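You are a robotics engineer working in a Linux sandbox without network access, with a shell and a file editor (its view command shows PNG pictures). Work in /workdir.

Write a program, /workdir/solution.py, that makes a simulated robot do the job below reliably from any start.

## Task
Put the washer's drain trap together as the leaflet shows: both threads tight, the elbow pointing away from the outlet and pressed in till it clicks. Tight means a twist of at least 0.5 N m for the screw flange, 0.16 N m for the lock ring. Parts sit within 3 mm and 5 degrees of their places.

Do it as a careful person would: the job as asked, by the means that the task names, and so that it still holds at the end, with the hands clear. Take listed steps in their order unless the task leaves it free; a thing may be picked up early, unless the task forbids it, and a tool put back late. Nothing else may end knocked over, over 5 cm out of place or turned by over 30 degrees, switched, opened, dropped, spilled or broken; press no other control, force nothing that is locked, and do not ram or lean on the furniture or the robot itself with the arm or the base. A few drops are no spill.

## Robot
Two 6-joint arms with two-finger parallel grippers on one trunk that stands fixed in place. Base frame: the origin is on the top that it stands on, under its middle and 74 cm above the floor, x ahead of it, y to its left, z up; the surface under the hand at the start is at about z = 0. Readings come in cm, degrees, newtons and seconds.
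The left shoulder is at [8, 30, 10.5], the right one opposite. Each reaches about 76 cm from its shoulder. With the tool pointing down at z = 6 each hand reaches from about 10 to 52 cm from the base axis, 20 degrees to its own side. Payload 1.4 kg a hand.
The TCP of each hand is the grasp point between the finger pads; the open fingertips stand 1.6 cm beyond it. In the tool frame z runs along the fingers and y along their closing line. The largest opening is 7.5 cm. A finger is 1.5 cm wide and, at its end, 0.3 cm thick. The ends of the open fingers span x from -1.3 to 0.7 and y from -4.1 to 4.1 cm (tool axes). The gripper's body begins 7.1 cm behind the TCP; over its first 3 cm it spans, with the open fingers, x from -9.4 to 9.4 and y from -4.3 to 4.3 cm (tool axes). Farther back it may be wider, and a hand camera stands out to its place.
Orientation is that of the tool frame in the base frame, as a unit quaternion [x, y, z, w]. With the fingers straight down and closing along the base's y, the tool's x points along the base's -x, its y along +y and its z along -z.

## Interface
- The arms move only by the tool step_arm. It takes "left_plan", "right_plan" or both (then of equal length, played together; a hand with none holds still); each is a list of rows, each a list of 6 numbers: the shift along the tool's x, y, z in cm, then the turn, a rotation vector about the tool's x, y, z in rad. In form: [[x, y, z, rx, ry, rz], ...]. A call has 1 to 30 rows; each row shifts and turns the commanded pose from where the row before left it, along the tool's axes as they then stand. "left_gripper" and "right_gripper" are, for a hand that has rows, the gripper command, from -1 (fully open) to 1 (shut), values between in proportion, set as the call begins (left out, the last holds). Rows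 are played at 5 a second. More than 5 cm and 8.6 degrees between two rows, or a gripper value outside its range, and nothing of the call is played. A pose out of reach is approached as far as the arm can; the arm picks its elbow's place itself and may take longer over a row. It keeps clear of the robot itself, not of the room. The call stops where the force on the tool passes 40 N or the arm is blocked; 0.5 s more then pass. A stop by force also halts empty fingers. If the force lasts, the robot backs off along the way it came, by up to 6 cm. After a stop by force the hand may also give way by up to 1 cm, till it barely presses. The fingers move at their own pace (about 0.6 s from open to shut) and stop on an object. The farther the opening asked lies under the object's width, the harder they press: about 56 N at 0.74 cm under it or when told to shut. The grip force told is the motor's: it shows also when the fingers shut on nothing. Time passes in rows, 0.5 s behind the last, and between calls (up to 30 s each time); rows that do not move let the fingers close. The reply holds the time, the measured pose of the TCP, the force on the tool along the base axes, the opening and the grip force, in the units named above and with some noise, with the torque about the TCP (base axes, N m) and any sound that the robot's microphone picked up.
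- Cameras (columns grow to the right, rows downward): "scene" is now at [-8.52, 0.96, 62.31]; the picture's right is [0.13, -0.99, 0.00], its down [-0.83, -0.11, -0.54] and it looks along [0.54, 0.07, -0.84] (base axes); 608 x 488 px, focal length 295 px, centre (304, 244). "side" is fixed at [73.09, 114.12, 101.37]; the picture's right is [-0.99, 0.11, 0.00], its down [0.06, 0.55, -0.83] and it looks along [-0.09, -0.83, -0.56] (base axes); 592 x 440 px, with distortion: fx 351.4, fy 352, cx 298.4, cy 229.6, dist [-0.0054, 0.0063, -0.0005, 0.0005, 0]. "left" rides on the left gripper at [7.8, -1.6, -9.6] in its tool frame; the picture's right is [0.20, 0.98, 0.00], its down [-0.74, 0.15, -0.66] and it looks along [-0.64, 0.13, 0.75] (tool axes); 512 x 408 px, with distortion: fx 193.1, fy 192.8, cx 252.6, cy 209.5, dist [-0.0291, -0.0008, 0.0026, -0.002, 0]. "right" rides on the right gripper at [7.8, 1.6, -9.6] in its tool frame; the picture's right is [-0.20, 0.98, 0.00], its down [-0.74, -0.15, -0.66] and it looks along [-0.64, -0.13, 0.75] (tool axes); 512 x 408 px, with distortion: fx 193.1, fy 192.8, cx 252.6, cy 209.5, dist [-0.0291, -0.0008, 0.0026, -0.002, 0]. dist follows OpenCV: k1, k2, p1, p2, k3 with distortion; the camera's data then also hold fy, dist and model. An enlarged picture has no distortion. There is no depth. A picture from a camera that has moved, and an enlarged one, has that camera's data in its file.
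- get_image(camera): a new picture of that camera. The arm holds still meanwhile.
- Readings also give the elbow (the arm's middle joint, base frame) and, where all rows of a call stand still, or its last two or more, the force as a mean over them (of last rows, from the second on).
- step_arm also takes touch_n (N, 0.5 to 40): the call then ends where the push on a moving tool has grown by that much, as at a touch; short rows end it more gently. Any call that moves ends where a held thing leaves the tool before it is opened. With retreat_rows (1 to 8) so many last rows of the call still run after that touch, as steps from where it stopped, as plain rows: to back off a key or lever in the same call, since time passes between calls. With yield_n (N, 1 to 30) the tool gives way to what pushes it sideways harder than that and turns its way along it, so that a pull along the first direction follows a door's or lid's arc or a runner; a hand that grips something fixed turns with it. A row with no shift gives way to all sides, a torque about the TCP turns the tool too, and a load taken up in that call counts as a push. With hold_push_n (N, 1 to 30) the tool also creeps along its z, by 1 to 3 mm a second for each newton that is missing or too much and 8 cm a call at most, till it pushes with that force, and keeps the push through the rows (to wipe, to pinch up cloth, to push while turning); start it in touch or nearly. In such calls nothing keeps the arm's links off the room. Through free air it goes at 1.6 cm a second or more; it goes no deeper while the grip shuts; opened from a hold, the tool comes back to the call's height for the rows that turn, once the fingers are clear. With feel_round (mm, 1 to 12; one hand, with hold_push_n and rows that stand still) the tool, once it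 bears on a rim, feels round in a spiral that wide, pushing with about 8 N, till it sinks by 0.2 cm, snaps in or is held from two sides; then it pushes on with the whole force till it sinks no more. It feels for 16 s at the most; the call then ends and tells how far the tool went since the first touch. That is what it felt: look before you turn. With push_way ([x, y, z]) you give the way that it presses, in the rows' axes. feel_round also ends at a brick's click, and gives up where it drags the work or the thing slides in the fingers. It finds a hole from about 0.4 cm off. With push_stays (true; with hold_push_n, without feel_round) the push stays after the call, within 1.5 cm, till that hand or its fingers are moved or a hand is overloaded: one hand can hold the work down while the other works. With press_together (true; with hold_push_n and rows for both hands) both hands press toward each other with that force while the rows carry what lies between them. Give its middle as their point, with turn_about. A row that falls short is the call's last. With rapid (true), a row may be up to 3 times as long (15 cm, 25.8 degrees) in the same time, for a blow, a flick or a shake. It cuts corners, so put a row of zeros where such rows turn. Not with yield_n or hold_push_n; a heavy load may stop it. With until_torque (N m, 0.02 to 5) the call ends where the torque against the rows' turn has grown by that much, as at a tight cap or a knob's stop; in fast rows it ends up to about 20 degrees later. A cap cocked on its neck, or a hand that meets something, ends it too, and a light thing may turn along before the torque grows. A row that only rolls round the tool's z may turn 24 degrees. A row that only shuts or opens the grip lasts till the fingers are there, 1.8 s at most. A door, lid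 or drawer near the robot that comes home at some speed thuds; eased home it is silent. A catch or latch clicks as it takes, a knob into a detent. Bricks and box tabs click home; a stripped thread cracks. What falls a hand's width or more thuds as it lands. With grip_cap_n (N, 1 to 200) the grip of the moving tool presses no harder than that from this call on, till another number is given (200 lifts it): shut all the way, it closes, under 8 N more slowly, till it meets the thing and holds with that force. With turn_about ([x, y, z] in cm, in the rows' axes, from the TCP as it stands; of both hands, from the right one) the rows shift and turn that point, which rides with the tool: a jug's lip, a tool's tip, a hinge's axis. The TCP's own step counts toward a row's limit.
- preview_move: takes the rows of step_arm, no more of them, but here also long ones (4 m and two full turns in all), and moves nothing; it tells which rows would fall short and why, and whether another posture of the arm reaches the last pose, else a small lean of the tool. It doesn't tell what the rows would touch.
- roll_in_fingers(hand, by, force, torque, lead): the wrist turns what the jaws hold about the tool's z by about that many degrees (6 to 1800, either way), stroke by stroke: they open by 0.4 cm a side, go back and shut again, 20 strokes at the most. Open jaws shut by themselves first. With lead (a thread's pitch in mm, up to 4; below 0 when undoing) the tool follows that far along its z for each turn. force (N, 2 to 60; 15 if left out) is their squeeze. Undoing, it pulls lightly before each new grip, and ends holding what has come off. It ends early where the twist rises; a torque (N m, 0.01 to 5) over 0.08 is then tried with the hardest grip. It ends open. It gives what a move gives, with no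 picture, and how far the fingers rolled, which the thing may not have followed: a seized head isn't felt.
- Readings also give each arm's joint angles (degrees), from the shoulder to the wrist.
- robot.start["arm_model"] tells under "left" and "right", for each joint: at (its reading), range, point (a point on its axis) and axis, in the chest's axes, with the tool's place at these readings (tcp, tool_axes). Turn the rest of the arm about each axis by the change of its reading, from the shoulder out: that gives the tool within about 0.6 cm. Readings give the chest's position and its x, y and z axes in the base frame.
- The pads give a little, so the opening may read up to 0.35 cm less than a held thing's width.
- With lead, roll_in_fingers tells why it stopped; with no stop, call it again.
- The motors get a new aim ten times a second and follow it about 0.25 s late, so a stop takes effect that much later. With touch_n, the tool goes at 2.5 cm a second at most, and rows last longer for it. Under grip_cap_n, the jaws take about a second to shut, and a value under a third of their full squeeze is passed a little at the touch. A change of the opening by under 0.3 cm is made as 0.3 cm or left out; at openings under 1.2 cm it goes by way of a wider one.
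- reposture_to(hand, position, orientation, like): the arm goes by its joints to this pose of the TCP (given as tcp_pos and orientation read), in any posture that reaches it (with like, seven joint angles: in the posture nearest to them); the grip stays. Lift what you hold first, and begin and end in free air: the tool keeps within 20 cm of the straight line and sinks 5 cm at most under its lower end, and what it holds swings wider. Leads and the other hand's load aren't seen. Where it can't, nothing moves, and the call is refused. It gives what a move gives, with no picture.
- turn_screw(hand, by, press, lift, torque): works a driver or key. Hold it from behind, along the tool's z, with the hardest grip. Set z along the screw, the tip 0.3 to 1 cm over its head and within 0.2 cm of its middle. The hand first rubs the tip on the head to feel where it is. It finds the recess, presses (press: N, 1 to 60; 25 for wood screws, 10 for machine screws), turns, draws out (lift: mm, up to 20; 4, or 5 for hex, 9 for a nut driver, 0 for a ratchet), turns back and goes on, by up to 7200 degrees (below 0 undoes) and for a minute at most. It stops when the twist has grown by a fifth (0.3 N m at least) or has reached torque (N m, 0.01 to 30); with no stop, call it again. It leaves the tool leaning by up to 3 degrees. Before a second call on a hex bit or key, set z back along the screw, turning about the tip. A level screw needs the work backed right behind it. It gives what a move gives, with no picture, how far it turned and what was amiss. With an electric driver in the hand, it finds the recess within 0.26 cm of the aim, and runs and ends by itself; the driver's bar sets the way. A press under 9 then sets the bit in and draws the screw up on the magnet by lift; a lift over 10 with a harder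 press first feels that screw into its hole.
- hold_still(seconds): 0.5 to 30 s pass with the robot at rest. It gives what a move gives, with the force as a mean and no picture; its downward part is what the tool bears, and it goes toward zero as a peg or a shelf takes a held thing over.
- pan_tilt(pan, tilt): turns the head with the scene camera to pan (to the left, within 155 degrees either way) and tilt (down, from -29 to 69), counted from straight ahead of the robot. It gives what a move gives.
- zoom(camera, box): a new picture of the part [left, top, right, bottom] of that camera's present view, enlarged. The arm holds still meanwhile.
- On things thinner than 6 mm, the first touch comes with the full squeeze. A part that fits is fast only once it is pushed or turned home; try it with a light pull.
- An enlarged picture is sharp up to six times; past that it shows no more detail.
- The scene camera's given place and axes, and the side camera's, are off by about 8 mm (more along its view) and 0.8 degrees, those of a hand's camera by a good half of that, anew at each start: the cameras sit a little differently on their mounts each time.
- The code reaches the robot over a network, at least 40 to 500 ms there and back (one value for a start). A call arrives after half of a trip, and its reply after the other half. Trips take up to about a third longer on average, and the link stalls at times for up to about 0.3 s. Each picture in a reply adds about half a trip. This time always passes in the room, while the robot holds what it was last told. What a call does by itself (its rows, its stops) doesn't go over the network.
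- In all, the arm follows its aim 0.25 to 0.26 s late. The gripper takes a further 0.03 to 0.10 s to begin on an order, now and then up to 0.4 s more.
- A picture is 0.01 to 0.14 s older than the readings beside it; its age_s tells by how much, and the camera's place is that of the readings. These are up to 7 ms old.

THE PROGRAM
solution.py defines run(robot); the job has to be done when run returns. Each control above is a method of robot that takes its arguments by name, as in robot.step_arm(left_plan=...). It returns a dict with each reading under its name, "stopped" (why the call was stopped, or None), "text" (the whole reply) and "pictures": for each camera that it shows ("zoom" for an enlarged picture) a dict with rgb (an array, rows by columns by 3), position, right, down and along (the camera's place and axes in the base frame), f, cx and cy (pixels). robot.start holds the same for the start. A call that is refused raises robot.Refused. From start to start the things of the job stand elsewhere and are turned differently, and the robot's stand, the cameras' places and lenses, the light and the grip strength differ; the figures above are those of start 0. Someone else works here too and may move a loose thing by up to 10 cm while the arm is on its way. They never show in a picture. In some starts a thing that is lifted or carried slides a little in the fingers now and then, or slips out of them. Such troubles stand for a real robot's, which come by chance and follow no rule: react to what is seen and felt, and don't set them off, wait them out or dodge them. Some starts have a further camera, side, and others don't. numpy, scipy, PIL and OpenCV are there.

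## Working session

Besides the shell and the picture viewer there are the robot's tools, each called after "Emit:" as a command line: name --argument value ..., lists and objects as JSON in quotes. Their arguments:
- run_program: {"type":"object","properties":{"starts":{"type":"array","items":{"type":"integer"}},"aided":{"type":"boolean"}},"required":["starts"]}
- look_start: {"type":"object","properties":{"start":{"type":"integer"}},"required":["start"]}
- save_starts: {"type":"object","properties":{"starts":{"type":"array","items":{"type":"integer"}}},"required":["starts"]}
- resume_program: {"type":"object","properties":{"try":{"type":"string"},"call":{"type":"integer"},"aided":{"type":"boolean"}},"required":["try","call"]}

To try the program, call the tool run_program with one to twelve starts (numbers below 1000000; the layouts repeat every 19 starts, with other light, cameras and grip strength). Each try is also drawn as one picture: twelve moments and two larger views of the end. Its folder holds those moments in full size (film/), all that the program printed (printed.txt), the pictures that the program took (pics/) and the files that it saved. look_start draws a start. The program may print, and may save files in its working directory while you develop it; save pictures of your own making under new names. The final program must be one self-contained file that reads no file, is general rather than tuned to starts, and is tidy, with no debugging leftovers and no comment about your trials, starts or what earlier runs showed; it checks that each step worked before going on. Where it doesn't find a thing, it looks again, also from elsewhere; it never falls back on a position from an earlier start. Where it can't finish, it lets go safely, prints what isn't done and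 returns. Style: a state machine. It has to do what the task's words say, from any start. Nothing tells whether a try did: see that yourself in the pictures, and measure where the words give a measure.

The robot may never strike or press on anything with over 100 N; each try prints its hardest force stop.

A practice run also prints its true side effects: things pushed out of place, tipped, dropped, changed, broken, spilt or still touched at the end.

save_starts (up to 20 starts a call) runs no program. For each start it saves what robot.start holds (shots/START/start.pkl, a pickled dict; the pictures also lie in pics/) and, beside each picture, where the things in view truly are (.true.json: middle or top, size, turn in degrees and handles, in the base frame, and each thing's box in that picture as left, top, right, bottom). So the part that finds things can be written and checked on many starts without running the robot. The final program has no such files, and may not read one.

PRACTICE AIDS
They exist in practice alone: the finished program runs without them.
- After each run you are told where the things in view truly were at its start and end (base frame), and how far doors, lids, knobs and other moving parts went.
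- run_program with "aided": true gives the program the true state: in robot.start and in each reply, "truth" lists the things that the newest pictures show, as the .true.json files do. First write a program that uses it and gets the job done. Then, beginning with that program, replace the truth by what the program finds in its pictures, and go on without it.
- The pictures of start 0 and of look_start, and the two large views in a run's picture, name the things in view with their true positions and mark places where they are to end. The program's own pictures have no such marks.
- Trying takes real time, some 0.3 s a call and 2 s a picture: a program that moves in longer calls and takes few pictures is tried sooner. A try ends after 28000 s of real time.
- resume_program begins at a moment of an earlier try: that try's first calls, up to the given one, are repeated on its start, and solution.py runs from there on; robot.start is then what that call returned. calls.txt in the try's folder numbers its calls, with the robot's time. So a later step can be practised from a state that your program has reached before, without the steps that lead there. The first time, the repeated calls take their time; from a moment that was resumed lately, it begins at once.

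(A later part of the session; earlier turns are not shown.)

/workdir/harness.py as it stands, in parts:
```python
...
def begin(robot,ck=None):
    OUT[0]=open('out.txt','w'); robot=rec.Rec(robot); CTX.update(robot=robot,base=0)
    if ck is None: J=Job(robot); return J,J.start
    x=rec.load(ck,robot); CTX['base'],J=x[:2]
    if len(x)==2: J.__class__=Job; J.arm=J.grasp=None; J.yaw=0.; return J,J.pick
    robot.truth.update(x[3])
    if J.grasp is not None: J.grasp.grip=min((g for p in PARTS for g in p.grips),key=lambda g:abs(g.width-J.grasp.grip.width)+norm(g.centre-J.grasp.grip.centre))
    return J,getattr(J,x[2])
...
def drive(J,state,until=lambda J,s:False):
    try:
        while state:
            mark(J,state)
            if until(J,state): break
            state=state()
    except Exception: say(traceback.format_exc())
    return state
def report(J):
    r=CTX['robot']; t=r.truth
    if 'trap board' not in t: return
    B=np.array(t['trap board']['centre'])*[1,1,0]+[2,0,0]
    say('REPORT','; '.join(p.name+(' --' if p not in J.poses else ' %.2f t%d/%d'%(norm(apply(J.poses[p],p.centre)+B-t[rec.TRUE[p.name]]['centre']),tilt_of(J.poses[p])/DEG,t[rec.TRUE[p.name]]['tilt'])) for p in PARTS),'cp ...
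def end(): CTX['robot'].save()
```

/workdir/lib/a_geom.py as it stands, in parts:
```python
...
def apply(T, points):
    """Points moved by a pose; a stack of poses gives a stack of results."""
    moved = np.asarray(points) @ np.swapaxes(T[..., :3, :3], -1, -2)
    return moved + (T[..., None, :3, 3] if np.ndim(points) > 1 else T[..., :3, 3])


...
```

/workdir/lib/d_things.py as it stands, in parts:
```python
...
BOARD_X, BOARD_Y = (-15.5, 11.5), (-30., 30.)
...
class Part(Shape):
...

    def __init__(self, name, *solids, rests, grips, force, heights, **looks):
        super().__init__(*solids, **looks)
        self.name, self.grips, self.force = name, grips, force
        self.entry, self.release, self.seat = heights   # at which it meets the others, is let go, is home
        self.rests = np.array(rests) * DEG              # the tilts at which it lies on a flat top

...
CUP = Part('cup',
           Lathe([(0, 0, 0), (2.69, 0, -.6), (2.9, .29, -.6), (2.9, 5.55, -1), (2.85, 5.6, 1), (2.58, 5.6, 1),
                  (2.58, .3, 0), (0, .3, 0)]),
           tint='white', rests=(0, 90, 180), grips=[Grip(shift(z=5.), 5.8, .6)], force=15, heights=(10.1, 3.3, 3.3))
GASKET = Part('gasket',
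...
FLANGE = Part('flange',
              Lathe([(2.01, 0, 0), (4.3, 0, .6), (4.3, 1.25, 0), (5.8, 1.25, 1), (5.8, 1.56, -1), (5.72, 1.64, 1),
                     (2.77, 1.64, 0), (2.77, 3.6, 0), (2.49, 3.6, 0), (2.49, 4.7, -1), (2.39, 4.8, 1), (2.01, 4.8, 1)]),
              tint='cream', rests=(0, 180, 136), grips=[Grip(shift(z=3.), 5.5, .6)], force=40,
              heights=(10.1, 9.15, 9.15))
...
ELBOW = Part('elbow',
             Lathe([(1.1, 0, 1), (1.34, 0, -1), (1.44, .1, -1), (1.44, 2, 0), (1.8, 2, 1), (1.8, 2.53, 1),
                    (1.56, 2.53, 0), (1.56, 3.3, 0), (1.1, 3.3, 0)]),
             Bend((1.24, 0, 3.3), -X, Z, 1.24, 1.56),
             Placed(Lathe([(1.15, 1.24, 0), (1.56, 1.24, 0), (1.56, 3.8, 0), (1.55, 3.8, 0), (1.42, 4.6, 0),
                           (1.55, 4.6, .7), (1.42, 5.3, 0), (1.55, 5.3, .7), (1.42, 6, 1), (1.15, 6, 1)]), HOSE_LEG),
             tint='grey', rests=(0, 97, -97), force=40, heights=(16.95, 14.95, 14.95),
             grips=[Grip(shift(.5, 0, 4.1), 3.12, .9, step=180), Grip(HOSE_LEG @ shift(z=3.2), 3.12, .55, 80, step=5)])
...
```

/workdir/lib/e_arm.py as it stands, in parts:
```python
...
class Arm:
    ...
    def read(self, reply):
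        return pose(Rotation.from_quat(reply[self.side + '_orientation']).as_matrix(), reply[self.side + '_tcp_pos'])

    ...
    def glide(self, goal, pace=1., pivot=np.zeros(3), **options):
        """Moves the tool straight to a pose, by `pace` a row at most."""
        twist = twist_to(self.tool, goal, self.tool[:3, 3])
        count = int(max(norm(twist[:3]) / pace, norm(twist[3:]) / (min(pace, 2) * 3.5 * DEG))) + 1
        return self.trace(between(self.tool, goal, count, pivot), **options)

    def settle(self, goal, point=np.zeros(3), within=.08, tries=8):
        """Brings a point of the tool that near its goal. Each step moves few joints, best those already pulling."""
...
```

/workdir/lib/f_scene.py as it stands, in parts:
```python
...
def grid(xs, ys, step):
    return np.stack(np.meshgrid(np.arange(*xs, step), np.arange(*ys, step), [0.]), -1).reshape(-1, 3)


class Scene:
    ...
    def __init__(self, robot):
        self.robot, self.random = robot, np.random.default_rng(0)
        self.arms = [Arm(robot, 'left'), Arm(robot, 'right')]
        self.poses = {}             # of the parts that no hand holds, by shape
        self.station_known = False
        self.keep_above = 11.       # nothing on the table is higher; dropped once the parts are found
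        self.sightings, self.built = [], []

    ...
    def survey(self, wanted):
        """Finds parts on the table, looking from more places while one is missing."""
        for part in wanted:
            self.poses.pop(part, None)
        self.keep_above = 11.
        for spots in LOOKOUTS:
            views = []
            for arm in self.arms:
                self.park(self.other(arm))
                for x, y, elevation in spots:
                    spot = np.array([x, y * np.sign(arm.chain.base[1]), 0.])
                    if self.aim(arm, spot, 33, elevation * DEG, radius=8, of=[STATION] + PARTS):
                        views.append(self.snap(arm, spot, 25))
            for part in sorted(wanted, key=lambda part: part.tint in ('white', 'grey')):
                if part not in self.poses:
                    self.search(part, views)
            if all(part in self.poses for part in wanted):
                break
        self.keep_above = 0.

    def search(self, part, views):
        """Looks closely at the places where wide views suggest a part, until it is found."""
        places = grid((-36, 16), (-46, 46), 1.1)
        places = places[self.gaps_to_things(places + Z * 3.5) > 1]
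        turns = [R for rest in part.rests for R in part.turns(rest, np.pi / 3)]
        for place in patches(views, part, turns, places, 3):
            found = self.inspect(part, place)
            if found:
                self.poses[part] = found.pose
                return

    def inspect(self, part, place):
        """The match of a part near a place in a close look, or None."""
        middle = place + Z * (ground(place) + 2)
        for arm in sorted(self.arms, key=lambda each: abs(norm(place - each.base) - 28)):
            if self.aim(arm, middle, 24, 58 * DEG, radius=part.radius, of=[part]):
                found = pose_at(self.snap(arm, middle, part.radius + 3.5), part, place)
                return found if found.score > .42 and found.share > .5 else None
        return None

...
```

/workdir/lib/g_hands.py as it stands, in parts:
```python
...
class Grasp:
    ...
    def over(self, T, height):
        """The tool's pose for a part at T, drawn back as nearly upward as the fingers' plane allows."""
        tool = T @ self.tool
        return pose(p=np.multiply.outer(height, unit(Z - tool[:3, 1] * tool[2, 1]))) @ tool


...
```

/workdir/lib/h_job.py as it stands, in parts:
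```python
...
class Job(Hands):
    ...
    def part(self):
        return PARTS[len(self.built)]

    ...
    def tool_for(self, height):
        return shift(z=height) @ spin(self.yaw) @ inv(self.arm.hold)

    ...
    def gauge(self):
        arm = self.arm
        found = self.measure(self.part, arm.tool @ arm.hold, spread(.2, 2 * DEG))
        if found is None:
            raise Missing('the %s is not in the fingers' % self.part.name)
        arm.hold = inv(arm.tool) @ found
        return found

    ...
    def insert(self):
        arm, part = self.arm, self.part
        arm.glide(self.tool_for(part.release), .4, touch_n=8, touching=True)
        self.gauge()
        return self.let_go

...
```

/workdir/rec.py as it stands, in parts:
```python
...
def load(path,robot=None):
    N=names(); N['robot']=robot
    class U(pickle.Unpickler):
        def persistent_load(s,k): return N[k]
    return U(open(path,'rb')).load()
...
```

```bash
cd /workdir; cat lib/g_hands.py lib/h_job.py; cat harness.py rec.py dev.py solution.py
```

```text
from f_scene import *


# ---------------------------------------------------------------------------------------------------------- handling

YAWS = np.arange(-180, 180, 10) * DEG
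SPARE = 1.6         # by how much the open fingers clear a part


class Missing(Trouble):
    """A part is not where it was believed to be."""


@dataclass
class Grasp:
    arm: Arm
    grip: Grip
    tool: np.ndarray        # in the part's frame

    def over(self, T, height):
        """The tool's pose for a part at T, drawn back as nearly upward as the fingers' plane allows."""
        tool = T @ self.tool
        return pose(p=np.multiply.outer(height, unit(Z - tool[:3, 1] * tool[2, 1]))) @ tool


def cramp(arm, tools):
    """A cost for tool poses that grows toward the joints' ends; infinite beyond them."""
    q = arm.joints_for(tools)
    margin = arm.chain.margin(q)
    return np.where(margin > 3 * DEG, np.maximum(15 * DEG - margin, 0) / (6 * DEG) + .3 * np.abs(q[..., 5]), np.inf)


class Hands(Scene):
    """Takes parts up, measures them and puts them down."""

    def see_part(self, views, part, guess, doubt, reach):
        found = locate(views, part, [guess], doubt, reach, .07, 1)
        return found if found.score > .42 and found.share > .15 else None

    # -- taking

    def yaw_for(self, arm, part, hold, width):
        """The best heading for building in a part that is held like that, or None."""
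        heights = np.array([[part.release], [part.entry + 2]])
        tools = shift(z=heights) @ spin(YAWS) @ inv(hold)
        costs = cramp(arm, tools).max(0)
        for k in np.argsort(costs)[:min(12, np.isfinite(costs).sum())]:
            q = arm.joints_for(tools[:, k])
            if self.clearance(arm, q[1:], width + .6, [part], False, False)[0] > 1:
                return YAWS[k]
        return None

    def grasps(self, part, T):
        """Ways to take a part at a pose so that it can be built in, best first."""
        options = []
        for arm in self.arms:
            for grip in part.grips:
                tools = T @ grip.tools
                costs = grip.costs + np.maximum(cramp(arm, tools), cramp(arm, shift(z=4.) @ tools))
                costs += max(norm(T[:3, 3] - arm.base) - 35, 0) / 20
                costs += 4 * np.abs(tools[:, 2, 1]) + np.where(tools[:, 2, 2] < -.35, 1 + tools[:, 2, 2], np.inf)
                usable = np.flatnonzero(np.isfinite(costs))
                if not len(usable):
                    continue
                places = shift(z=part.entry + 2) @ spin(YAWS[::2, None]) @ grip.tools[usable]
                costs = costs[usable] + cramp(arm, places).min(0)
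                options += [(cost, Grasp(arm, grip, grip.tools[k])) for cost, k in zip(costs, usable) if cost < np.inf]
        options.sort(key=lambda option: option[0])
        best = []
        for cost, grasp in options[:500]:
            if len(best) >= 4 and cost > best[3][0]:
                break
            room = self.room_for(grasp, part, T)
            if room > .1 and self.yaw_for(grasp.arm, part, inv(grasp.tool), grasp.grip.width) is not None:
                best = sorted(best + [(cost + 1.5 * max(1.2 - room, 0), grasp)], key=lambda option: option[0])
        return [grasp for _, grasp in best]

    def room_for(self, grasp, part, T):
        """The gap that a hand leaves to other things while it comes down on a part."""
        q = grasp.arm.joints_for(grasp.over(T, np.array([0, 1.5, 4])))
        if grasp.arm.chain.margin(q).min() < 1 * DEG:
            return -1.
        width = min(grasp.grip.width + SPARE, WIDEST)
        centres, radii = grasp.arm.balls(q, width)
        if (part.gap(apply(inv(T), centres.reshape(-1, 3))).reshape(len(q), -1) - radii).min() < .05:
            return -1.
        return self.clearance(grasp.arm, q, width, [part], False, False).min()

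    def refresh(self, arm, part):
        """Measures a loose part against the hand that is about to take it."""
        guess = self.poses[part]
        view = self.snap(arm, apply(guess, part.centre), part.radius + 1.5)
        view.slack = ANCHORED_SLACK
        found = self.see_part([view], part, guess, spread([.3, .3, .15], 3 * DEG), 1.5)
        if not found:
            raise Missing('the %s is not where it was' % part.name)
        self.poses[part] = keep_heading(part, found.pose, guess)

    def approach(self, part):
        """Brings an open hand over a part."""
        for grasp in self.grasps(part, self.poses[part]):
            arm = grasp.arm
            heights = np.array([9., 7, 5.5, 4])
            q = arm.joints_for(grasp.over(self.poses[part], heights))
            usable = (arm.chain.margin(q) > 2 * DEG) & (self.clearance(arm, q, with_other=False) > .8)
            if usable.any():
                self.park(self.other(arm))
                way = self.route(arm, q[usable][0])
                if way is not None:
                    self.take(arm, way)
                    self.refresh(arm, part)
                    return grasp
        raise Trouble('no way to take the %s' % part.name)

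    def seize(self, grasp, part):
        """Comes down on a part, shuts the fingers on it and checks their width."""
        arm = grasp.arm
        arm.glide(grasp.over(self.poses[part], 3.), opening=min(grasp.grip.width + SPARE, WIDEST))
        self.refresh(arm, part)
        T = self.poses[part]
        if self.room_for(grasp, part, T) < 0:
            raise Trouble('no room for the fingers at the %s' % part.name)
        arm.glide(grasp.over(T, 1.6), .7)
        arm.settle(grasp.over(T, 1.6), grasp.grip.centre, .15)
        arm.glide(grasp.over(T, .1), .4, touch_n=10)
        arm.settle(grasp.over(T, 0), grasp.grip.centre)
        if norm(arm.tool[:3, 3] - grasp.over(T, 0)[:3, 3]) > .4:
            raise Trouble('the fingers did not get round the %s' % part.name)
        arm.grip(0, part.force)
        if abs(arm.width - grasp.grip.width + .15) > .45:
            raise Trouble('the fingers did not take the %s' % part.name)
        arm.load, arm.hold = part, inv(arm.tool) @ self.poses.pop(part)

    def feel(self, arm):
        """Finds how the part sits in the fingers."""
        part, guess = arm.load, arm.tool @ arm.hold
        view = self.snap(arm, apply(guess, part.centre), part.radius + 1)
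        view.slack = ANCHORED_SLACK
        found = self.see_part([view], part, guess, spread(.25, np.array([3, 8, 3]) * DEG, arm.tool[:3, :3]), 1.)
        if not found:
            raise Missing('the %s is not in the fingers' % part.name)
        arm.hold = inv(arm.tool) @ keep_heading(part, found.pose, guess)

    # -- measuring at the trap

    def anchored(self, arm, point, radius):
        """A view of the trap whose camera pose is set right by the trap's own edges."""
        low = np.array([0, 0, 7.])
        view = self.snap(arm, (point + low) / 2, max(7.5, norm(point - low) / 2 + radius))
        trap = Shape(STATION, *[Placed(part, self.poses[part]) for part in self.built])
        riding = [(shape, T) for shape, T in view.blockers if shape is not STATION and shape not in self.built]
        view.blockers, view.slack = riding, spread(.01, .05 * DEG)
        doubt = spread(.3, 1 * DEG)
        found = locate([view], trap, [np.eye(4)], doubt, 1., .08, 0, point)
        if found.score < .4:
            view.blockers, view.slack = self.blockers(), doubt
            return view
        view.camera = inv(found.pose) @ view.camera
        view.slack = inv(found.information + inv(doubt)) + ANCHORED_SLACK
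        view.blockers = self.blockers()
        k = self.arms.index(arm)
        view.blockers[k] = view.blockers[k][0], inv(found.pose) @ view.blockers[k][1]
        return view

    def measure(self, part, guess, doubt, reach=.8):
        """The pose of a part at the trap, from both hands' cameras; None if they don't show it there."""
        point = apply(guess, part.centre)
        views = [self.anchored(arm, point, part.radius) for arm in self.arms if self.faces(arm, point)]
        found = self.see_part(views, part, guess, doubt, reach) if views else None
        return found and keep_heading(part, found.pose, guess)

    @staticmethod
    def faces(arm, point):
        local = apply(inv(arm.tool @ arm.mount), point)
        return 4 < local[2] < 35 and abs(local[0]) < local[2] and abs(local[1]) < .85 * local[2]

    def watch(self, arm, height, elevation=25 * DEG):
        """Has the other arm look at the trap from the side."""
        watcher, point = self.other(arm), np.array([0, 0, height])
        beside = heading_of((arm.tool @ arm.mount)[:3, 3]) + np.pi / 2 * np.sign(arm.chain.base[1])
        return self.aim(watcher, point, 21, elevation, beside, radius=4, of=self.built + [STATION])


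def keep_heading(part, T, like):
    """The pose of a round part, turned about its axis to be nearest to another pose."""
    if part is ELBOW:
        return T
    R = T[:3, :3].T @ like[:3, :3]
    return T @ spin(np.arctan2(R[1, 0] - R[0, 1], R[0, 0] + R[1, 1]))
from g_hands import *


# --------------------------------------------------------------------------------------------------------------- job

class Job(Hands):
    """The state machine. Each state is a method that returns the next one."""

    def __init__(self, robot):
        super().__init__(robot)
        self.arm, self.grasp, self.yaw = None, None, 0.

    @property
    def part(self):
        return PARTS[len(self.built)]

    def start(self):
        for arm in self.arms:
            arm.glide(pose(turn(1, -15 * DEG) @ arm.tool[:3, :3], arm.tool[:3, 3] + [-3, 0, 7]), 2.)
        for arm in self.arms:
            self.find_mount(arm)
        self.park(self.arms[1])
        self.find_station(self.arms[0])
        for arm in self.arms:
            self.learn(arm)
            self.park(arm)
        return self.look_round

    def look_round(self):
        self.survey(PARTS)
        return self.pick

    def pick(self):
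        part = self.part
        self.grasp = self.approach(part)
        self.arm = arm = self.grasp.arm
        self.seize(self.grasp, part)
        arm.glide(shift(z=3.5) @ arm.tool, .7)
        self.feel(arm)
        return self.carry

    def tool_for(self, height):
        return shift(z=height) @ spin(self.yaw) @ inv(self.arm.hold)

    def carry(self):
        arm, part = self.arm, self.part
        self.yaw = self.yaw_for(arm, part, arm.hold, arm.width)
        self.travel(arm, arm.joints_for(self.tool_for(part.entry + 2)))
        self.feel(arm)
        self.watch(arm, part.entry)
        return self.align

    def gauge(self):
        arm = self.arm
        found = self.measure(self.part, arm.tool @ arm.hold, spread(.2, 2 * DEG))
        if found is None:
            raise Missing('the %s is not in the fingers' % self.part.name)
        arm.hold = inv(arm.tool) @ found
        return found

    def align(self):
        arm, part = self.arm, self.part
        for gap in (1.2, .35, .35, .35):
            T = self.gauge()
            if T[2, 3] < part.entry + .6 and norm(T[:2, 3]) < .06 and tilt_of(T) < 1 * DEG:
                break
            arm.glide(self.tool_for(part.entry + gap), .5, arm.hold[:3, 3])
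            arm.settle(self.tool_for(part.entry + gap), arm.hold[:3, 3], .05)
        return self.insert

    def insert(self):
        arm, part = self.arm, self.part
        arm.glide(self.tool_for(part.release), .4, touch_n=8, touching=True)
        self.gauge()
        return self.let_go

    def let_go(self):
        arm, part = self.arm, self.part
        arm.grip(arm.width + .8)
        self.poses[part], arm.load = shift(z=part.seat) @ spin(self.yaw), None
        arm.glide(shift(z=max(4., 12.5 - arm.tool[2, 3])) @ arm.tool, .7)
        return self.check

    def check(self):
        part = self.part
        self.poses[part] = self.measure(part, self.poses[part], spread(.2, 2 * DEG))
        self.built.append(part)
        return self.pick
"dev harness: logs, checkpoints"
import os; os.environ['OMP_NUM_THREADS']='1'
import sys,pickle,time,json,traceback,re; sys.path[:0]=['/workdir/lib','/workdir']
import h_job,g_hands,f_scene,e_arm,c_vision
from h_job import *
import rec,dev
np.set_printoptions(suppress=True,linewidth=200,precision=2)
OUT=[None]; CTX={}
def say(*a): print(*a,file=OUT[0] or sys.stdout,flush=True)
def ps(T): return '(%.2f %.2f %.2f t%.1f@%.0f y%.0f)'%(*T[:3,3],tilt_of(T)/DEG,heading_of(T[:3,2])/DEG,heading_of(levelled(T)[:,0])/DEG)
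def calls(): 
    r=CTX.get('robot'); return (CTX.get('base',0)+len(r.log)-1) if isinstance(r,rec.Rec) else (CTX.get('base',0)+r.i if r else 0)
def truth(part):
    r=CTX.get('robot'); t=getattr(r,'__dict__',{}).get('truth',{})
    if rec.TRUE[part.name] not in t or 'trap board' not in t: return ''
    B=np.array(t['trap board']['centre'])*[1,1,0]+[2,0,0]; x=t[rec.TRUE[part.name]]
    return 'TRUE %s t%s y%s'%(np.array(x['centre'])-B,x['tilt'],x['yaw'])
_send=Arm.send
def send(self,commands,opening=None,**o):
    r=_send(self,commands,opening,**o); R=self.reply; s=self.side
    extra=[l for l in R['text'].split('\n') if not re.match(r'(t:|left_|right_|chest|head|left joints|right joints|truth)',l)]
    if CTX.get('verbose',1): say('  #%d %s n%d %s%s tool%s w%.2f g%.0f F%s M%s %s'%(calls(),s[0],len(commands),'' if opening is None else 'open%.1f '%opening,o or '',ps(self.tool),self.width,R[s+'_grasp_force'],np.array(R[s+'_wrist_force']),np.array(R[s+'_torque']),' | '.join(extra)[:400]))
    return r
Arm.send=send
_locate=c_vision.locate
def locate(views,shape,guesses,*a,**k):
    t=time.process_time(); f=_locate(views,shape,guesses,*a,**k); nm=getattr(shape,'name','station')
    say('  #%d fit %s v%d s%.2f e%.0f sh%.2f %s c%s from%s %s'%(calls(),nm,len(views),f.score,f.evidence,f.share,ps(f.pose),apply(f.pose,shape.centre) if nm!='station' else '',ps(guesses[0]),truth(shape) if nm!='station' else ''))
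    if CTX.get('draw',1) and (nm!='station' or CTX.get('draw')==2):
        os.makedirs('dbg',exist_ok=True); CTX['n']=CTX.get('n',0)+1
        for j,v in enumerate(views): cv2.imwrite('dbg/%04d_%03d_%s_%d.jpg'%(calls(),CTX['n'],nm.replace(' ',''),j),dev.draw(v,[(shape,f.pose)]))
    return f
for m in (f_scene,g_hands,h_job): m.locate=locate
def begin(robot,ck=None):
    OUT[0]=open('out.txt','w'); robot=rec.Rec(robot); CTX.update(robot=robot,base=0)
    if ck is None: J=Job(robot); return J,J.start
    x=rec.load(ck,robot); CTX['base'],J=x[:2]
    if len(x)==2: J.__class__=Job; J.arm=J.grasp=None; J.yaw=0.; return J,J.pick
    robot.truth.update(x[3])
    if J.grasp is not None: J.grasp.grip=min((g for p in PARTS for g in p.grips),key=lambda g:abs(g.width-J.grasp.grip.width)+norm(g.centre-J.grasp.grip.centre))
    return J,getattr(J,x[2])
def mark(J,state):
    r=CTX['robot']; name=J.part.name.replace(' ','') if len(J.built)<8 else 'end'
    say('== #%d %s %s cpu%.0f'%(calls(),name,state.__name__,time.process_time()))
    rec.dump((calls(),J,state.__name__,r.truth),'ck_%04d_%s_%s.pkl'%(calls(),name,state.__name__),r)
def drive(J,state,until=lambda J,s:False):
    try:
        while state:
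            mark(J,state)
            if until(J,state): break
            state=state()
    except Exception: say(traceback.format_exc())
    return state
def report(J):
    r=CTX['robot']; t=r.truth
    if 'trap board' not in t: return
    B=np.array(t['trap board']['centre'])*[1,1,0]+[2,0,0]
    say('REPORT','; '.join(p.name+(' --' if p not in J.poses else ' %.2f t%d/%d'%(norm(apply(J.poses[p],p.centre)+B-t[rec.TRUE[p.name]]['centre']),tilt_of(J.poses[p])/DEG,t[rec.TRUE[p.name]]['tilt'])) for p in PARTS),'cpu%.0f'%time.process_time())
def end(): CTX['robot'].save()
"dev: records calls; replays them offline"
import pickle,copy
class Rec:
    def __init__(s,robot): s.r=robot; s.start=robot.start; s.Refused=robot.Refused; s.log=[('start',{},robot.start)]; s.truth={}; s.see(robot.start)
    def see(s,r):
        for t in r.get('truth') or []: s.truth[t['name']]=t
    def __getattr__(s,n):
        f=getattr(s.r,n)
        def g(**k):
            r=f(**k); s.log.append((n,k,r)); s.see(r); return r
        return g
    def save(s): pickle.dump(s.log,open('log.pkl','wb'))
class Replay:
    class Refused(Exception): pass
    def __init__(s,path): s.log=pickle.load(open(path,'rb')); s.start=s.log[0][2]; s.i=0
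    def __getattr__(s,n):
        def g(**k):
            s.i+=1; e=s.log[s.i]; assert e[0]==n,(s.i,e[0],n); return e[2]
        return g
def names():
    import d_things,f_scene
    return {k:v for m in (d_things,f_scene) for k,v in vars(m).items() if isinstance(v,d_things.Shape)}
def dump(obj,path,robot=None):
    N={id(v):k for k,v in names().items()}; N[id(robot)]='robot'
    class P(pickle.Pickler):
        def persistent_id(s,o): return N.get(id(o)) if o is not None else None
    with open(path,'wb') as f: P(f).dump(obj)
def load(path,robot=None):
    N=names(); N['robot']=robot
    class U(pickle.Unpickler):
        def persistent_load(s,k): return N[k]
    return U(open(path,'rb')).load()
TRUE={'cup':'water seal cup','gasket':'flange gasket','flange':'screw flange','pipe':'odour pipe','basket':'lint basket','lock ring':'lock ring','bush':'rubber bush','elbow':'hose elbow'}
import sys,pickle; sys.path[:0]=['/workdir/lib','/workdir']
from d_things import *
from mont import mont
np.set_printoptions(suppress=True,linewidth=170,precision=2)
def draw(view, items, scale=1, gamma=.8):
    im=cv2.cvtColor(np.clip(view.image,0,255).astype(np.uint8),cv2.COLOR_RGB2BGR); im=(255*(im/255.)**gamma).astype(np.uint8); im=cv2.resize(im,None,fx=scale,fy=scale,interpolation=cv2.INTER_CUBIC)
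    for k,(sh,T) in enumerate(items):
        for u in Outline(view,sh,T).pixels: cv2.circle(im,tuple((((u+.5)*scale-.5)*16).round().astype(int)),12,[(255,0,255),(0,255,255),(255,255,0)][k%3],-1,cv2.LINE_AA,4)
    return im
def tpose(t,shape):
    "upright truth -> pose"
    return shift(*(np.array(t['centre'])-shape.centre))
import sys; sys.path.insert(0,'/workdir')
from harness import *
def run(robot):
    J,s=begin(robot); CTX['verbose']=0
    drive(J,s,lambda J,s: s.__name__=='pick'); report(J)
    end()
```

```bash
cd /workdir; python -c "
import json
d=json.load(open('shots/0/pics/000_scene.true.json'))
for t in (d if isinstance(d,list) else d.get('things',d)): print(t)
"; ls runs | tail -30; ls runs/001_start0 runs/001_start0/pics | head -60; cat runs/011_start0/out.txt | tail -60 | cut -c1-260
```

```text
{'name': 'water seal cup', 'centre': [44.9, -10.6, 3.7], 'size': [5.8, 5.8, 5.6], 'yaw': 0.0, 'tilt': 0, 'foot_top_z': [0.9, 6.5], 'box': [361, 185, 387, 215]}
{'name': 'flange gasket', 'centre': [40.0, 28.0, 2.4], 'size': [11.4, 11.3, 0.6], 'yaw': -90.0, 'tilt': 0, 'foot_top_z': [2.1, 2.7], 'box': [205, 186, 249, 220]}
{'name': 'odour pipe', 'centre': [40.5, -20.3, 5.6], 'size': [4.8, 4.7, 9.4], 'yaw': -37.0, 'tilt': 0, 'foot_top_z': [0.9, 10.3], 'box': [401, 193, 431, 230]}
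{'name': 'lint basket', 'centre': [25.0, 19.5, 3.6], 'size': [3.9, 3.8, 5.3], 'yaw': -90.0, 'tilt': 0, 'foot_top_z': [0.9, 6.2], 'box': [235, 243, 252, 262]}
{'name': 'rubber bush', 'centre': [13.9, 19.7, 1.1], 'size': [4.6, 4.5, 2.2], 'yaw': -38.0, 'tilt': 0, 'foot_top_z': [0.0, 2.2], 'box': [221, 288, 243, 309]}
{'name': 'screw flange', 'centre': [28.5, -15.8, 3.3], 'size': [11.6, 11.5, 4.8], 'yaw': -90.0, 'tilt': 0, 'foot_top_z': [0.9, 5.7], 'box': [369, 238, 419, 282]}
{'name': 'lock ring', 'centre': [21.9, 32.3, 2.6], 'size': [6.0, 5.8, 3.4], 'yaw': -96.0, 'tilt': 0, 'foot_top_z': [0.9, 4.3], 'box': [175, 246, 203, 273]}
{'name': 'hose elbow', 'centre': [16.3, 5.0, 1.7], 'size': [7.8, 3.6, 6.1], 'yaw': 36.0, 'tilt': 97, 'foot_top_z': [-0.4, 3.9], 'box': [289, 277, 315, 316]}
{'name': 'yellow t-shirt', 'centre': [35.0, -48.1, 0.2], 'corners': [[60.2, -59.6, 0.3], [51.7, -25.0, 0.2], [18.4, -25.0, 0.2], [9.8, -59.6, 0.3]], 'top_z': 0.8, 'own_corners': [[51.7, -25.0, 0.2], [18.4, -25.0, 0.2], [9.8, -59.6, 0.3], [60.2, -59.6, 0.3]], 'lies_open': 1.0, 'neck': [35.0, -68.4, 0.2], 'box': [424, 185, 608, 372]}
{'name': 'trap pot', 'centre': [36.5, 7.6, 5.5], 'size': [16.2, 13.0, 9.2], 'yaw': -90.0, 'tilt': 0, 'foot_top_z': [0.9, 10.1], 'box': [266, 185, 334, 249]}
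{'name': 'trap board', 'centre': [34.5, 7.0, 1.5], 'size': [60.0, 27.0, 2.9], 'yaw': -90.0, 'tilt': 0, 'foot_top_z': [0.0, 2.9], 'box': [172, 181, 425, 296]}
{'name': 'trap leaflet', 'centre': [62.7, 10.8, 13.3], 'size': [42.0, 19.3, 26.5], 'yaw': -94.0, 'tilt': 0, 'foot_top_z': [0.0, 26.5], 'box': [226, 49, 394, 189]}
004_start11
004_start4
005_start0
006_start0
007_start10
007_start13
007_start8
008_start0
008_start3
009_start0
009_start12
009_start3
009_start8
010_start0
010_start12
010_start15
010_start3
010_start6
010_start8
011_start0
012_start0
013_start0
014_start0
015_start0
016_start0
016_start12
016_start15
016_start3
016_start6
016_start8
runs/001_start0:
calls.txt
film
film.png
pics
printed.txt
solution.py

runs/001_start0/pics:
000_left.json
000_left.png
000_right.json
000_right.png
000_scene.json
000_scene.png
000_side.json
000_side.png
001_zoom.json
001_zoom.png
002_zoom.json
002_zoom.png
003_zoom.json
003_zoom.png
004_zoom.json
004_zoom.png
005_zoom.json
005_zoom.png
006_zoom.json
006_zoom.png
007_zoom.json
007_zoom.png
008_zoom.json
008_zoom.png
009_zoom.json
009_zoom.png
010_zoom.json
010_zoom.png
011_zoom.json
011_zoom.png
012_zoom.json
012_zoom.png
013_zoom.json
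013_zoom.png
  #99 r n1  tool(-0.25 -0.46 16.41 t152.6@51 y52) w5.66 g15 F[-0.1 -0.2 -1.2] M[ 0.01  0.09 -0.05] 
  #100 fit station v1 s0.72 sh0.48 (-0.35 0.34 -0.31 t0.7@-73 y-0) c from(0.00 0.00 0.00 t0.0@0 y0) 
  #101 fit station v1 s0.68 sh0.46 (-0.10 -0.05 -0.01 t0.2@-18 y-1) c from(0.00 0.00 0.00 t0.0@0 y0) 
  #101 fit cup v2 s0.44 sh0.92 (-0.02 -0.14 10.49 t0.5@99 y20) c[-0.03 -0.12 13.29] from(-0.09 -0.11 10.45 t0.3@63 y20) TRUE [ 0.  -0.1 13.2] t0 y22.0
  #102 r n1  tool(-0.24 -0.36 15.93 t152.7@51 y52) w5.66 g14 F[2.8 4.5 3.4] M[-0.09 -0.01  0.01] 
  #103 r n1  tool(-0.19 -0.36 15.97 t152.6@51 y52) w5.66 g14 F[ 1.4  1.5 -1.5] M[ 0.03 -0.1   0.02] 
  #104 r n1  tool(-0.36 -0.44 16.37 t152.7@52 y53) w5.66 g15 F[-1.1 -1.5 -3.8] M[ 0.01 -0.06  0.03] 
  #105 r n1  tool(-0.38 -0.45 15.92 t153.0@52 y53) w5.66 g14 F[4.  5.7 2.6] M[-0.06  0.05 -0.04] 
  #106 r n1  tool(-0.08 -0.11 16.58 t151.6@52 y53) w5.66 g14 F[-1.4 -0.8 -3. ] M[ 0.04  0.   -0.03] 
  #107 r n1  tool(-0.30 -0.38 16.09 t152.6@52 y53) w5.66 g15 F[3.9 5.  2.2] M[ 0.04 -0.04 -0.09] 
  #108 r n1  tool(-0.36 -0.42 16.09 t152.8@52 y54) w5.66 g15 F[ 0.2  1.9 -2.1] M[ 0.01  0.   -0.03] 
  #109 fit station v1 s0.72 sh0.48 (-0.33 0.36 -0.31 t0.7@-75 y-0) c from(0.00 0.00 0.00 t0.0@0 y0) 
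  #110 fit station v1 s0.66 sh0.48 (0.22 0.17 0.14 t0.5@-126 y-0) c from(0.00 0.00 0.00 t0.0@0 y0) 
  #110 fit cup v2 s0.48 sh0.92 (-0.29 -0.16 10.15 t0.7@17 y20) c[-0.25 -0.15 12.95] from(-0.16 -0.10 10.21 t0.6@29 y20) TRUE [-0.3 -0.2 12.9] t1 y21.0
  #111 r n1  tool(-0.18 -0.38 16.40 t152.3@51 y53) w5.66 g14 F[-4.  -3.9 -4.5] M[0.07 0.08 0.  ] 
  #112 r n1  tool(-0.15 -0.24 16.62 t151.9@51 y53) w5.66 g15 F[-1.3 -2.5 -1.6] M[0.   0.05 0.01] 
  #113 r n1  tool(-0.38 -0.41 16.14 t152.8@52 y53) w5.66 g14 F[1.8 2.2 1.9] M[-0.05  0.06  0.  ] 
  #114 r n1  tool(-0.11 -0.27 16.51 t152.0@51 y52) w5.66 g14 F[-2.6 -3.3 -3.8] M[-0.03  0.09  0.04] 
== #114 cup insert cpu4
  #115 r n18 {'touch_n': 8} tool(-0.12 -0.40 15.24 t153.0@51 y52) w5.66 g14 F[ 2.   1.8 -0.3] M[-0.06  0.01  0.04] stopped in row 3 (right hand): the force on the tool changed by as much as was asked; the commanded pose now lies on the row's line, as far along
  #116 fit station v1 s0.72 sh0.48 (-0.32 0.36 -0.30 t0.7@-76 y-0) c from(0.00 0.00 0.00 t0.0@0 y0) 
  #117 fit station v1 s0.67 sh0.47 (-0.15 -0.01 -0.01 t0.4@-22 y-0) c from(0.00 0.00 0.00 t0.0@0 y0) 
  #117 fit cup v2 s0.47 sh0.92 (0.20 -0.05 9.32 t0.5@125 y20) c[ 0.19 -0.03 12.12] from(-0.05 -0.20 9.21 t0.9@59 y20) TRUE [ 0.2 -0.1 12. ] t1 y21.0
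== #117 cup let_go cpu5
  #118 r n1 open6.5  tool(0.03 -0.17 15.18 t152.2@51 y52) w6.47 g0 F[4.7 5.7 2.5] M[-0.06 -0.01  0.  ] 
  #119 r n6  tool(-0.05 -0.21 20.99 t148.4@51 y52) w6.47 g0 F[-5.7 -5.8 -5.5] M[ 0.04 -0.08 -0.01] 
== #119 cup check cpu5
  #120 fit station v1 s0.72 sh0.55 (-0.31 0.35 -0.31 t0.7@-76 y-0) c from(0.00 0.00 0.00 t0.0@0 y0) 
  #121 fit station v1 s0.70 sh0.56 (-0.13 0.20 -0.04 t0.4@-51 y-0) c from(0.00 0.00 0.00 t0.0@0 y0) 
  #121 fit cup v2 s0.66 sh0.91 (-0.06 0.08 3.63 t0.6@-160 y20) c[-0.09  0.07  6.43] from(0.00 0.00 3.30 t0.0@0 y20) TRUE [-0.1  0.1  6.3] t0 y20.0
== #121 gasket pick cpu5
  #122 r n21  tool(-12.72 -43.14 29.70 t134.3@-21 y-25) w6.47 g0 F[1.  1.2 2.8] M[-0.06 -0.08  0.05] 
  #123 l n18  tool(9.10 21.22 13.06 t171.2@-92 y-95) w7.50 g0 F[-6.3  0.7 -3.9] M[-0.05 -0.04  0.06] 
  #124 fit gasket v1 s0.68 sh0.92 (3.21 21.02 2.00 t0.5@-38 y0) c[ 3.21 21.02  2.3 ] from(3.58 21.08 2.05 t1.2@-55 y0) TRUE [ 3.5 21.   2.4] t0 y-90.0
  #125 l n7 open2.4  tool(8.64 21.35 6.47 t171.2@-101 y-110) w2.41 g0 F[ 6.5 -0.7  1.3] M[0.   0.05 0.07] 
  #126 fit gasket v1 s0.66 sh0.92 (3.36 21.12 2.03 t0.3@-93 y0) c[ 3.36 21.12  2.33] from(3.21 21.02 2.00 t0.5@-38 y0) TRUE [ 3.5 21.   2.4] t0 y-90.0
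  #127 l n2  tool(8.76 21.38 5.32 t171.2@-97 y-104) w2.41 g0 F[ 5.4 -0.7  1.4] M[ 0.03  0.04 -0.08] 
  #128 l n1  tool(8.87 21.38 5.15 t171.1@-95 y-99) w2.41 g0 F[ 5.1 -1.4 -0.2] M[ 0.06  0.04 -0.06] 
  #129 l n1  tool(8.88 21.39 5.14 t171.0@-95 y-98) w2.41 g0 F[ 6.6 -0.2  0.5] M[ 0.06  0.1  -0.06] 
  #130 l n1  tool(8.88 21.37 5.13 t170.9@-94 y-97) w2.41 g0 F[ 7.  -1.6  0.5] M[ 0.06  0.05 -0.02] 
  #131 l n1  tool(8.87 21.38 5.13 t170.9@-94 y-97) w2.41 g0 F[ 6.6 -0.7  1.1] M[ 0.06  0.06 -0.04] 
  #132 l n1  tool(8.62 21.33 5.11 t170.5@-92 y-94) w2.41 g0 F[ 7.2 -1.3  0.7] M[ 0.08  0.06 -0.03] 
  #133 l n1  tool(8.57 21.34 5.24 t170.4@-93 y-96) w2.41 g0 F[-0.7 -0.1 -2.4] M[ 0.04 -0.07 -0.09] 
  #134 l n4 {'touch_n': 10} tool(8.93 21.36 4.34 t170.4@-89 y-89) w2.41 g0 F[ 0.5 -0.9  3. ] M[-0.03  0.07  0.01] 
  #135 l n1  tool(8.86 21.35 4.01 t170.4@-89 y-89) w2.41 g0 F[4.5 0.4 0.7] M[-0.03  0.05 -0.03] 
  #136 l n1  tool(8.87 21.34 3.96 t170.4@-88 y-87) w2.41 g0 F[ 3.6 -0.1  1.6] M[-0.05  0.05  0.03] 
  #137 l n1  tool(8.95 21.26 3.97 t170.4@-88 y-85) w2.41 g0 F[4.4 0.1 1.2] M[0.01 0.   0.04] 
  #138 l n1  tool(8.91 21.31 3.95 t170.3@-88 y-86) w2.41 g0 F[ 2.  -0.2  0.6] M[ 0.   -0.07  0.  ] 
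  #139 l n1  tool(8.80 21.34 3.88 t170.3@-89 y-89) w2.41 g0 F[ 3.8 -0.8  0.9] M[-0.06 -0.01  0.  ] 
  #140 l n1  tool(8.35 21.37 3.56 t170.3@-94 y-99) w2.41 g0 F[ 4.6 -1.2  1.1] M[-0.03  0.04  0.02] 
Traceback (most recent call last):
  File "/workdir/harness.py", line 51, in drive
    state=state()
  File "/workdir/lib/h_job.py", line 37, in pick
    self.seize(self.grasp, part)
    ~~~~~~~~~~^^^^^^^^^^^^^^^^^^
  File "/workdir/lib/g_hands.py", line 128, in seize
    raise Trouble('the fingers did not get round the %s' % part.name)
e_arm.Trouble: the fingers did not get round the gasket
```

View /workdir/start0/pics/000_scene.png

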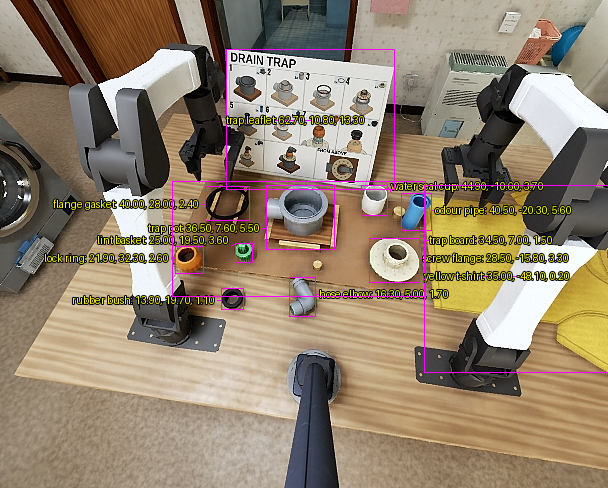

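```bash
cd /workdir; cat runs/001_start0/solution.py | head -40; cat runs/001_start0/printed.txt | head -30
```

```text
import numpy as np
def run(robot):
    print({k:(v if k not in('pictures',) else list(v)) for k,v in robot.start.items()})
    print([m for m in dir(robot) if not m.startswith('_')])
    for box in ([220,40,400,190],[225,55,315,125],[305,55,395,125],[225,95,315,165],[305,95,395,165],[230,130,320,195],[300,125,390,195],
                [255,175,355,255],[195,170,275,234],[165,225,265,305],[210,260,330,330],[350,175,440,245],[355,225,435,289]):
        r=robot.zoom(camera='scene',box=box)
    print(r['text'])
    print({k:(v if k!='rgb' else v.shape) for k,v in r['pictures']['zoom'].items()})
{'stopped': None, 'text': 't: 0.0\nleft_tcp_pos: [39.83, 29.38, 11.34]\nleft_orientation: [-0.001, 1.0, -0.005, -0.005]\nleft_wrist_force: [-0.2, -0.4, 0.2]\nleft_torque: [0.02, 0.02, 0.01]\nleft_gripper_width: 7.5\nleft_grasp_force: 0.1\nleft_joint angles: [0.6, 25.2, 0.0, 76.4, 79.0, 89.3, 0.8]\nleft_elbow: [19.21, 29.8, 34.42]\nright_tcp_pos: [39.8, -29.48, 12.17]\nright_orientation: [0.003, 1.0, 0.006, -0.011]\nright_wrist_force: [-0.7, 0.3, 0.0]\nright_torque: [-0.01, 0.0, -0.01]\nright_gripper_width: 7.5\nright_grasp_force: 0.0\nright_joint angles: [0.4, 26.0, 0.0, 73.5, 81.8, 89.3, 0.8]\nright_elbow: [19.59, -29.88, 34.2]\nchest position: [0.01, 0.0, 10.51]\nchest axes: [[1.0, 0.0, 0.0], [0.0, 1.0, 0.0], [0.0, 0.0, 1.0]]\nhead pan, tilt: [7.3, 57.2]', 't': 0.0, 'left_tcp_pos': [39.83, 29.38, 11.34], 'left_orientation': [-0.001, 1.0, -0.005, -0.005], 'left_wrist_force': [-0.2, -0.4, 0.2], 'left_torque': [0.02, 0.02, 0.01], 'left_gripper_width': 7.5, 'left_grasp_force': 0.1, 'left_joint angles': [0.6, 25.2, 0.0, 76.4, 79.0, 89.3, 0.8], 'left_elbow': [19.21, 29.8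, 34.42], 'right_tcp_pos': [39.8, -29.48, 12.17], 'right_orientation': [0.003, 1.0, 0.006, -0.011], 'right_wrist_force': [-0.7, 0.3, 0.0], 'right_torque': [-0.01, 0.0, -0.01], 'right_gripper_width': 7.5, 'right_grasp_force': 0.0, 'right_joint angles': [0.4, 26.0, 0.0, 73.5, 81.8, 89.3, 0.8], 'right_elbow': [19.59, -29.88, 34.2], 'chest position': [0.01, 0.0, 10.51], 'chest axes': [[1.0, 0.0, 0.0], [0.0, 1.0, 0.0], [0.0, 0.0, 1.0]], 'head pan, tilt': [7.3, 57.2], 'truth': [{'name': 'water seal cup', 'centre': [44.9, -10.6, 3.7], 'size': [5.8, 5.8, 5.6], 'yaw': 0.0, 'tilt': 0, 'foot_top_z': [0.9, 6.5]}, {'name': 'flange gasket', 'centre': [40.0, 28.0, 2.4], 'size': [11.4, 11.3, 0.6], 'yaw': -90.0, 'tilt': 0, 'foot_top_z': [2.1, 2.7]}, {'name': 'odour pipe', 'centre': [40.5, -20.3, 5.6], 'size': [4.8, 4.7, 9.4], 'yaw': -37.0, 'tilt': 0, 'foot_top_z': [0.9, 10.3]}, {'name': 'lint basket', 'centre': [25.0, 19.5, 3.6], 'size': [3.9, 3.8, 5.3], 'yaw': -90.0, 'tilt': 0, 'foot_top_z': [0.9, 6.2]}, {'name': 'rubber bush', 'centre': [13.9, 19.7, 1.1], 'size': [4.6, 4.5, 2.2], 'yaw': -38.0, 'tilt': 0, 'foot_top_z': [0.0, 2.2]}, {'name': 'screw flange', 'centre': [28.5, -15.8, 3.3], 'size': [11.6, 11.5, 4.8], 'yaw': -90.0, 'tilt': 0, 'foot_top_z': [0.9, 5.7]}, {'name': 'lock ring', 'centre': [21.9, 32.3, 2.6], 'size': [6.0, 5.8, 3.4], 'yaw': -96.0, 'tilt': 0, 'foot_top_z': [0.9, 4.3]}, {'name': 'hose elbow', 'centre': [16.3, 5.0, 1.7], 'size': [7.8, 3.6, 6.1], 'yaw': 36.0, 'tilt': 97, 'foot_top_z': [-0.4, 3.9]}, {'name': 'yellow t-shirt', 'centre': [35.0, -48.1, 0.2], 'corners': [[60.2, -59.6, 0.3], [51.7, -25.0, 0.2], [18.4, -25.0, 0.2], [9.8, -59.6, 0.3]], 'top_z': 0.8, 'own_corners': [[51.7, -25.0, 0.2], [18.4, -25.0, 0.2], [9.8, -59.6, 0.3], [60.2, -59.6, 0.3]], 'lies_open': 1.0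, 'neck': [35.0, -68.4, 0.2]}, {'name': 'trap pot', 'centre': [36.5, 7.6, 5.5], 'size': [16.2, 13.0, 9.2], 'yaw': -90.0, 'tilt': 0, 'foot_top_z': [0.9, 10.1]}, {'name': 'trap board', 'centre': [34.5, 7.0, 1.5], 'size': [60.0, 27.0, 2.9], 'yaw': -90.0, 'tilt': 0, 'foot_top_z': [0.0, 2.9]}, {'name': 'trap leaflet', 'centre': [62.7, 10.8, 13.3], 'size': [42.0, 19.3, 26.5], 'yaw': -94.0, 'tilt': 0, 'foot_top_z': [0.0, 26.5]}], 'pictures': ['scene', 'right', 'left', 'side'], 'arm_model': {'left': {'at': [0.64, 25.22, 0.01, 76.39, 78.96, 89.35, 0.79], 'range': [[-148.0, 173.0], [-88.0, 118.0], [0.0, 0.0], [2.0, 175.0], [-88.0, 88.0], [2.0, 178.0], [-118.0, 118.0]], 'point': [[6.0, 30.0, -4.09], [8.0, 29.98, 0.0], [8.0, 29.98, 0.0], [19.25, 29.85, 23.89], [44.45, 29.57, 24.84], [48.33, 29.53, 17.4], [44.34, 29.53, 13.91]], 'axis': [[0.0, 0.0, -1.0], [0.0112, 0.9999, 0.0], [0.0, 0.0, 0.0], [0.0112, 0.9999, 0.0], [0.0112, 0.9999, 0.0], [0.9999, -0.0112, -0.0098], [0.01, 0.0112, 0.9999]], 'slides': [False, False, False, False, False, False, False], 'tcp': [39.81, 29.37, 0.85], 'tool_axes': [[-0.9999, -0.0026, 0.01], [-0.0027, 0.9999, -0.0112], [-0.01, -0.0112, -0.9999]]}, 'right': {'at': [0.43, 25.99, 0.0, 73.51, 81.76, 89.33, 0.76], 'range': [[-148.0, 173.0], [-88.0, 118.0], [0.0, 0.0], [2.0, 175.0], [-88.0, 88.0], [2.0, 178.0], [-118.0, 118.0]], 'point': [[6.0, -30.0, -4.09], [8.0, -29.98, 0.0], [8.0, -29.98, 0.0], [19.57, -29.9, 23.73], [44.72, -29.71, 25.61], [48.51, -29.68, 18.12], [44.48, -29.67, 14.68]], 'axis': [[0.0, 0.0, 1.0], [-0.0075, 1.0, 0.0], [0.0, 0.0, 0.0], [-0.0075, 1.0, 0.0], [-0.0075, 1.0, 0.0], [-0.9997, -0.0075, 0.022], [-0.0221, 0.0116, -0.9997]], 'slides': [False, False, False, False, False, False, False], 'tcp': [39.79, -29.49, 1.68], 'tool_axes': [[-0.9997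, 0.0058, 0.0221], [0.0061, 0.9999, 0.0115], [-0.0221, 0.0116, -0.9997]]}}}
['Refused', 'start']
7.60 times; it has an f, cx and cy of its own
{'position': array([-8.52,  0.96, 62.31]), 'right': array([ 0.1272, -0.9919,  0.    ]), 'down': array([-0.8336, -0.1069, -0.5419]), 'along': array([ 0.5375,  0.0689, -0.8405]), 'f': 2240.7, 'cx': -387.6, 'cy': 145.2, 'age_s': 0.107, 'rgb': (488, 608, 3)}
```

View /workdir/runs/001_start0/pics/001_zoom.png

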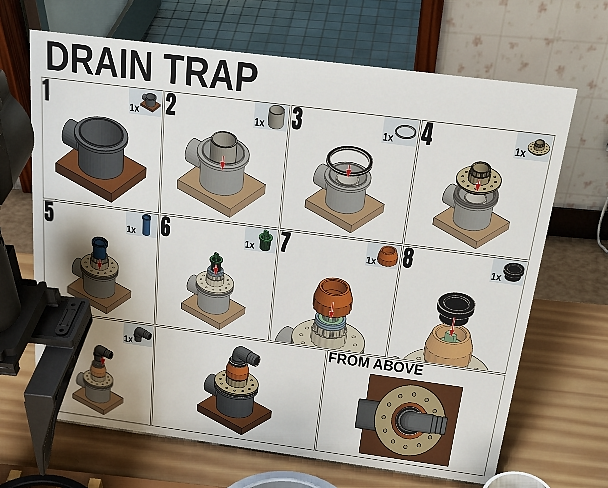

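```bash
cd /workdir; python - <<'E'
import re
p='lib/f_scene.py'; s=open(p).read()
s=s.replace("for part in sorted(wanted, key=lambda part: part.tint in ('white', 'grey')):","for part in sorted(wanted, key=lambda part: (part is CUP, part is ELBOW)):")
s=s.replace("places = grid((-36, 16), (-46, 46), 1.1)","places = grid((-36, BOARD_X[1] + 1.5), (-46, 46), 1.1)")
s=s.replace("return found if found.score > .42 and found.share > .5 else None",
"on_table = apply(found.pose, part.centre)[0] < BOARD_X[1] + 2.5\n                return found if found.score > part.match and found.share > .5 and on_table else None")
open(p,'w').write(s)
p='lib/d_things.py'; s=open(p).read()
s=s.replace("def __init__(self, name, *solids, rests, grips, force, heights, **looks):","def __init__(self, name, *solids, rests, grips, force, heights, match=.42, **looks):")
s=s.replace("        self.rests = np.array(rests) * DEG ","        self.match = match                              # the least score at which it counts as seen\n        self.rests = np.array(rests) * DEG ")
s=s.replace("tint='grey', rests=(0, 97, -97), force=40,","tint='grey', match=.3, rests=(0, 97, -97), force=40,")
s=s.replace("heights=(10.1, 3.3, 3.3)","heights=(10.1, 3.5, 3.5)")
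open(p,'w').write(s)
p='lib/g_hands.py'; s=open(p).read()
s=s.replace("found.score > .42 and found.share > .15","found.score > part.match - .07 and found.share > .15")
s=s.replace("""        arm.glide(grasp.over(T, .1), .4, touch_n=10)
""","""        arm.glide(grasp.over(T, .45), .4)
""")
open(p,'w').write(s)
p='lib/h_job.py'; s=open(p).read()
s=s.replace("""        arm.glide(self.tool_for(part.release), .4, touch_n=8, touching=True)
        self.gauge()
""","""        if part is CUP:
            self.move_to(part.release + 1.3)
            self.gauge()
            self.move_to(part.release + .7)
        arm.glide(self.tool_for(part.release - .1), .3, touching=True)
        self.gauge()
""")
s=s.replace("""            arm.glide(self.tool_for(part.entry + gap), .5, arm.hold[:3, 3])
            arm.settle(self.tool_for(part.entry + gap), arm.hold[:3, 3], .05)
        return self.insert
""","""            self.move_to(part.entry + gap)
        return self.insert

    def move_to(self, height, within=.06):
        arm = self.arm
        if (arm.tool @ arm.hold)[2, 3] > height + .9:
            arm.glide(self.tool_for(height + .4), .5, arm.hold[:3, 3])
        arm.settle(self.tool_for(height), arm.hold[:3, 3], within)
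""")
open(p,'w').write(s)
E
cat > solution.py <<'E'
import sys; sys.path.insert(0,'/workdir')
from harness import *
def run(robot):
    J,s=begin(robot,'/workdir/runs/016_start0/ck_0077_cup_pick.pkl')
    drive(J,s,lambda J,s: J.part is FLANGE and s.__name__=='insert'); report(J)
    end()
E
```

```text
(no output)
```

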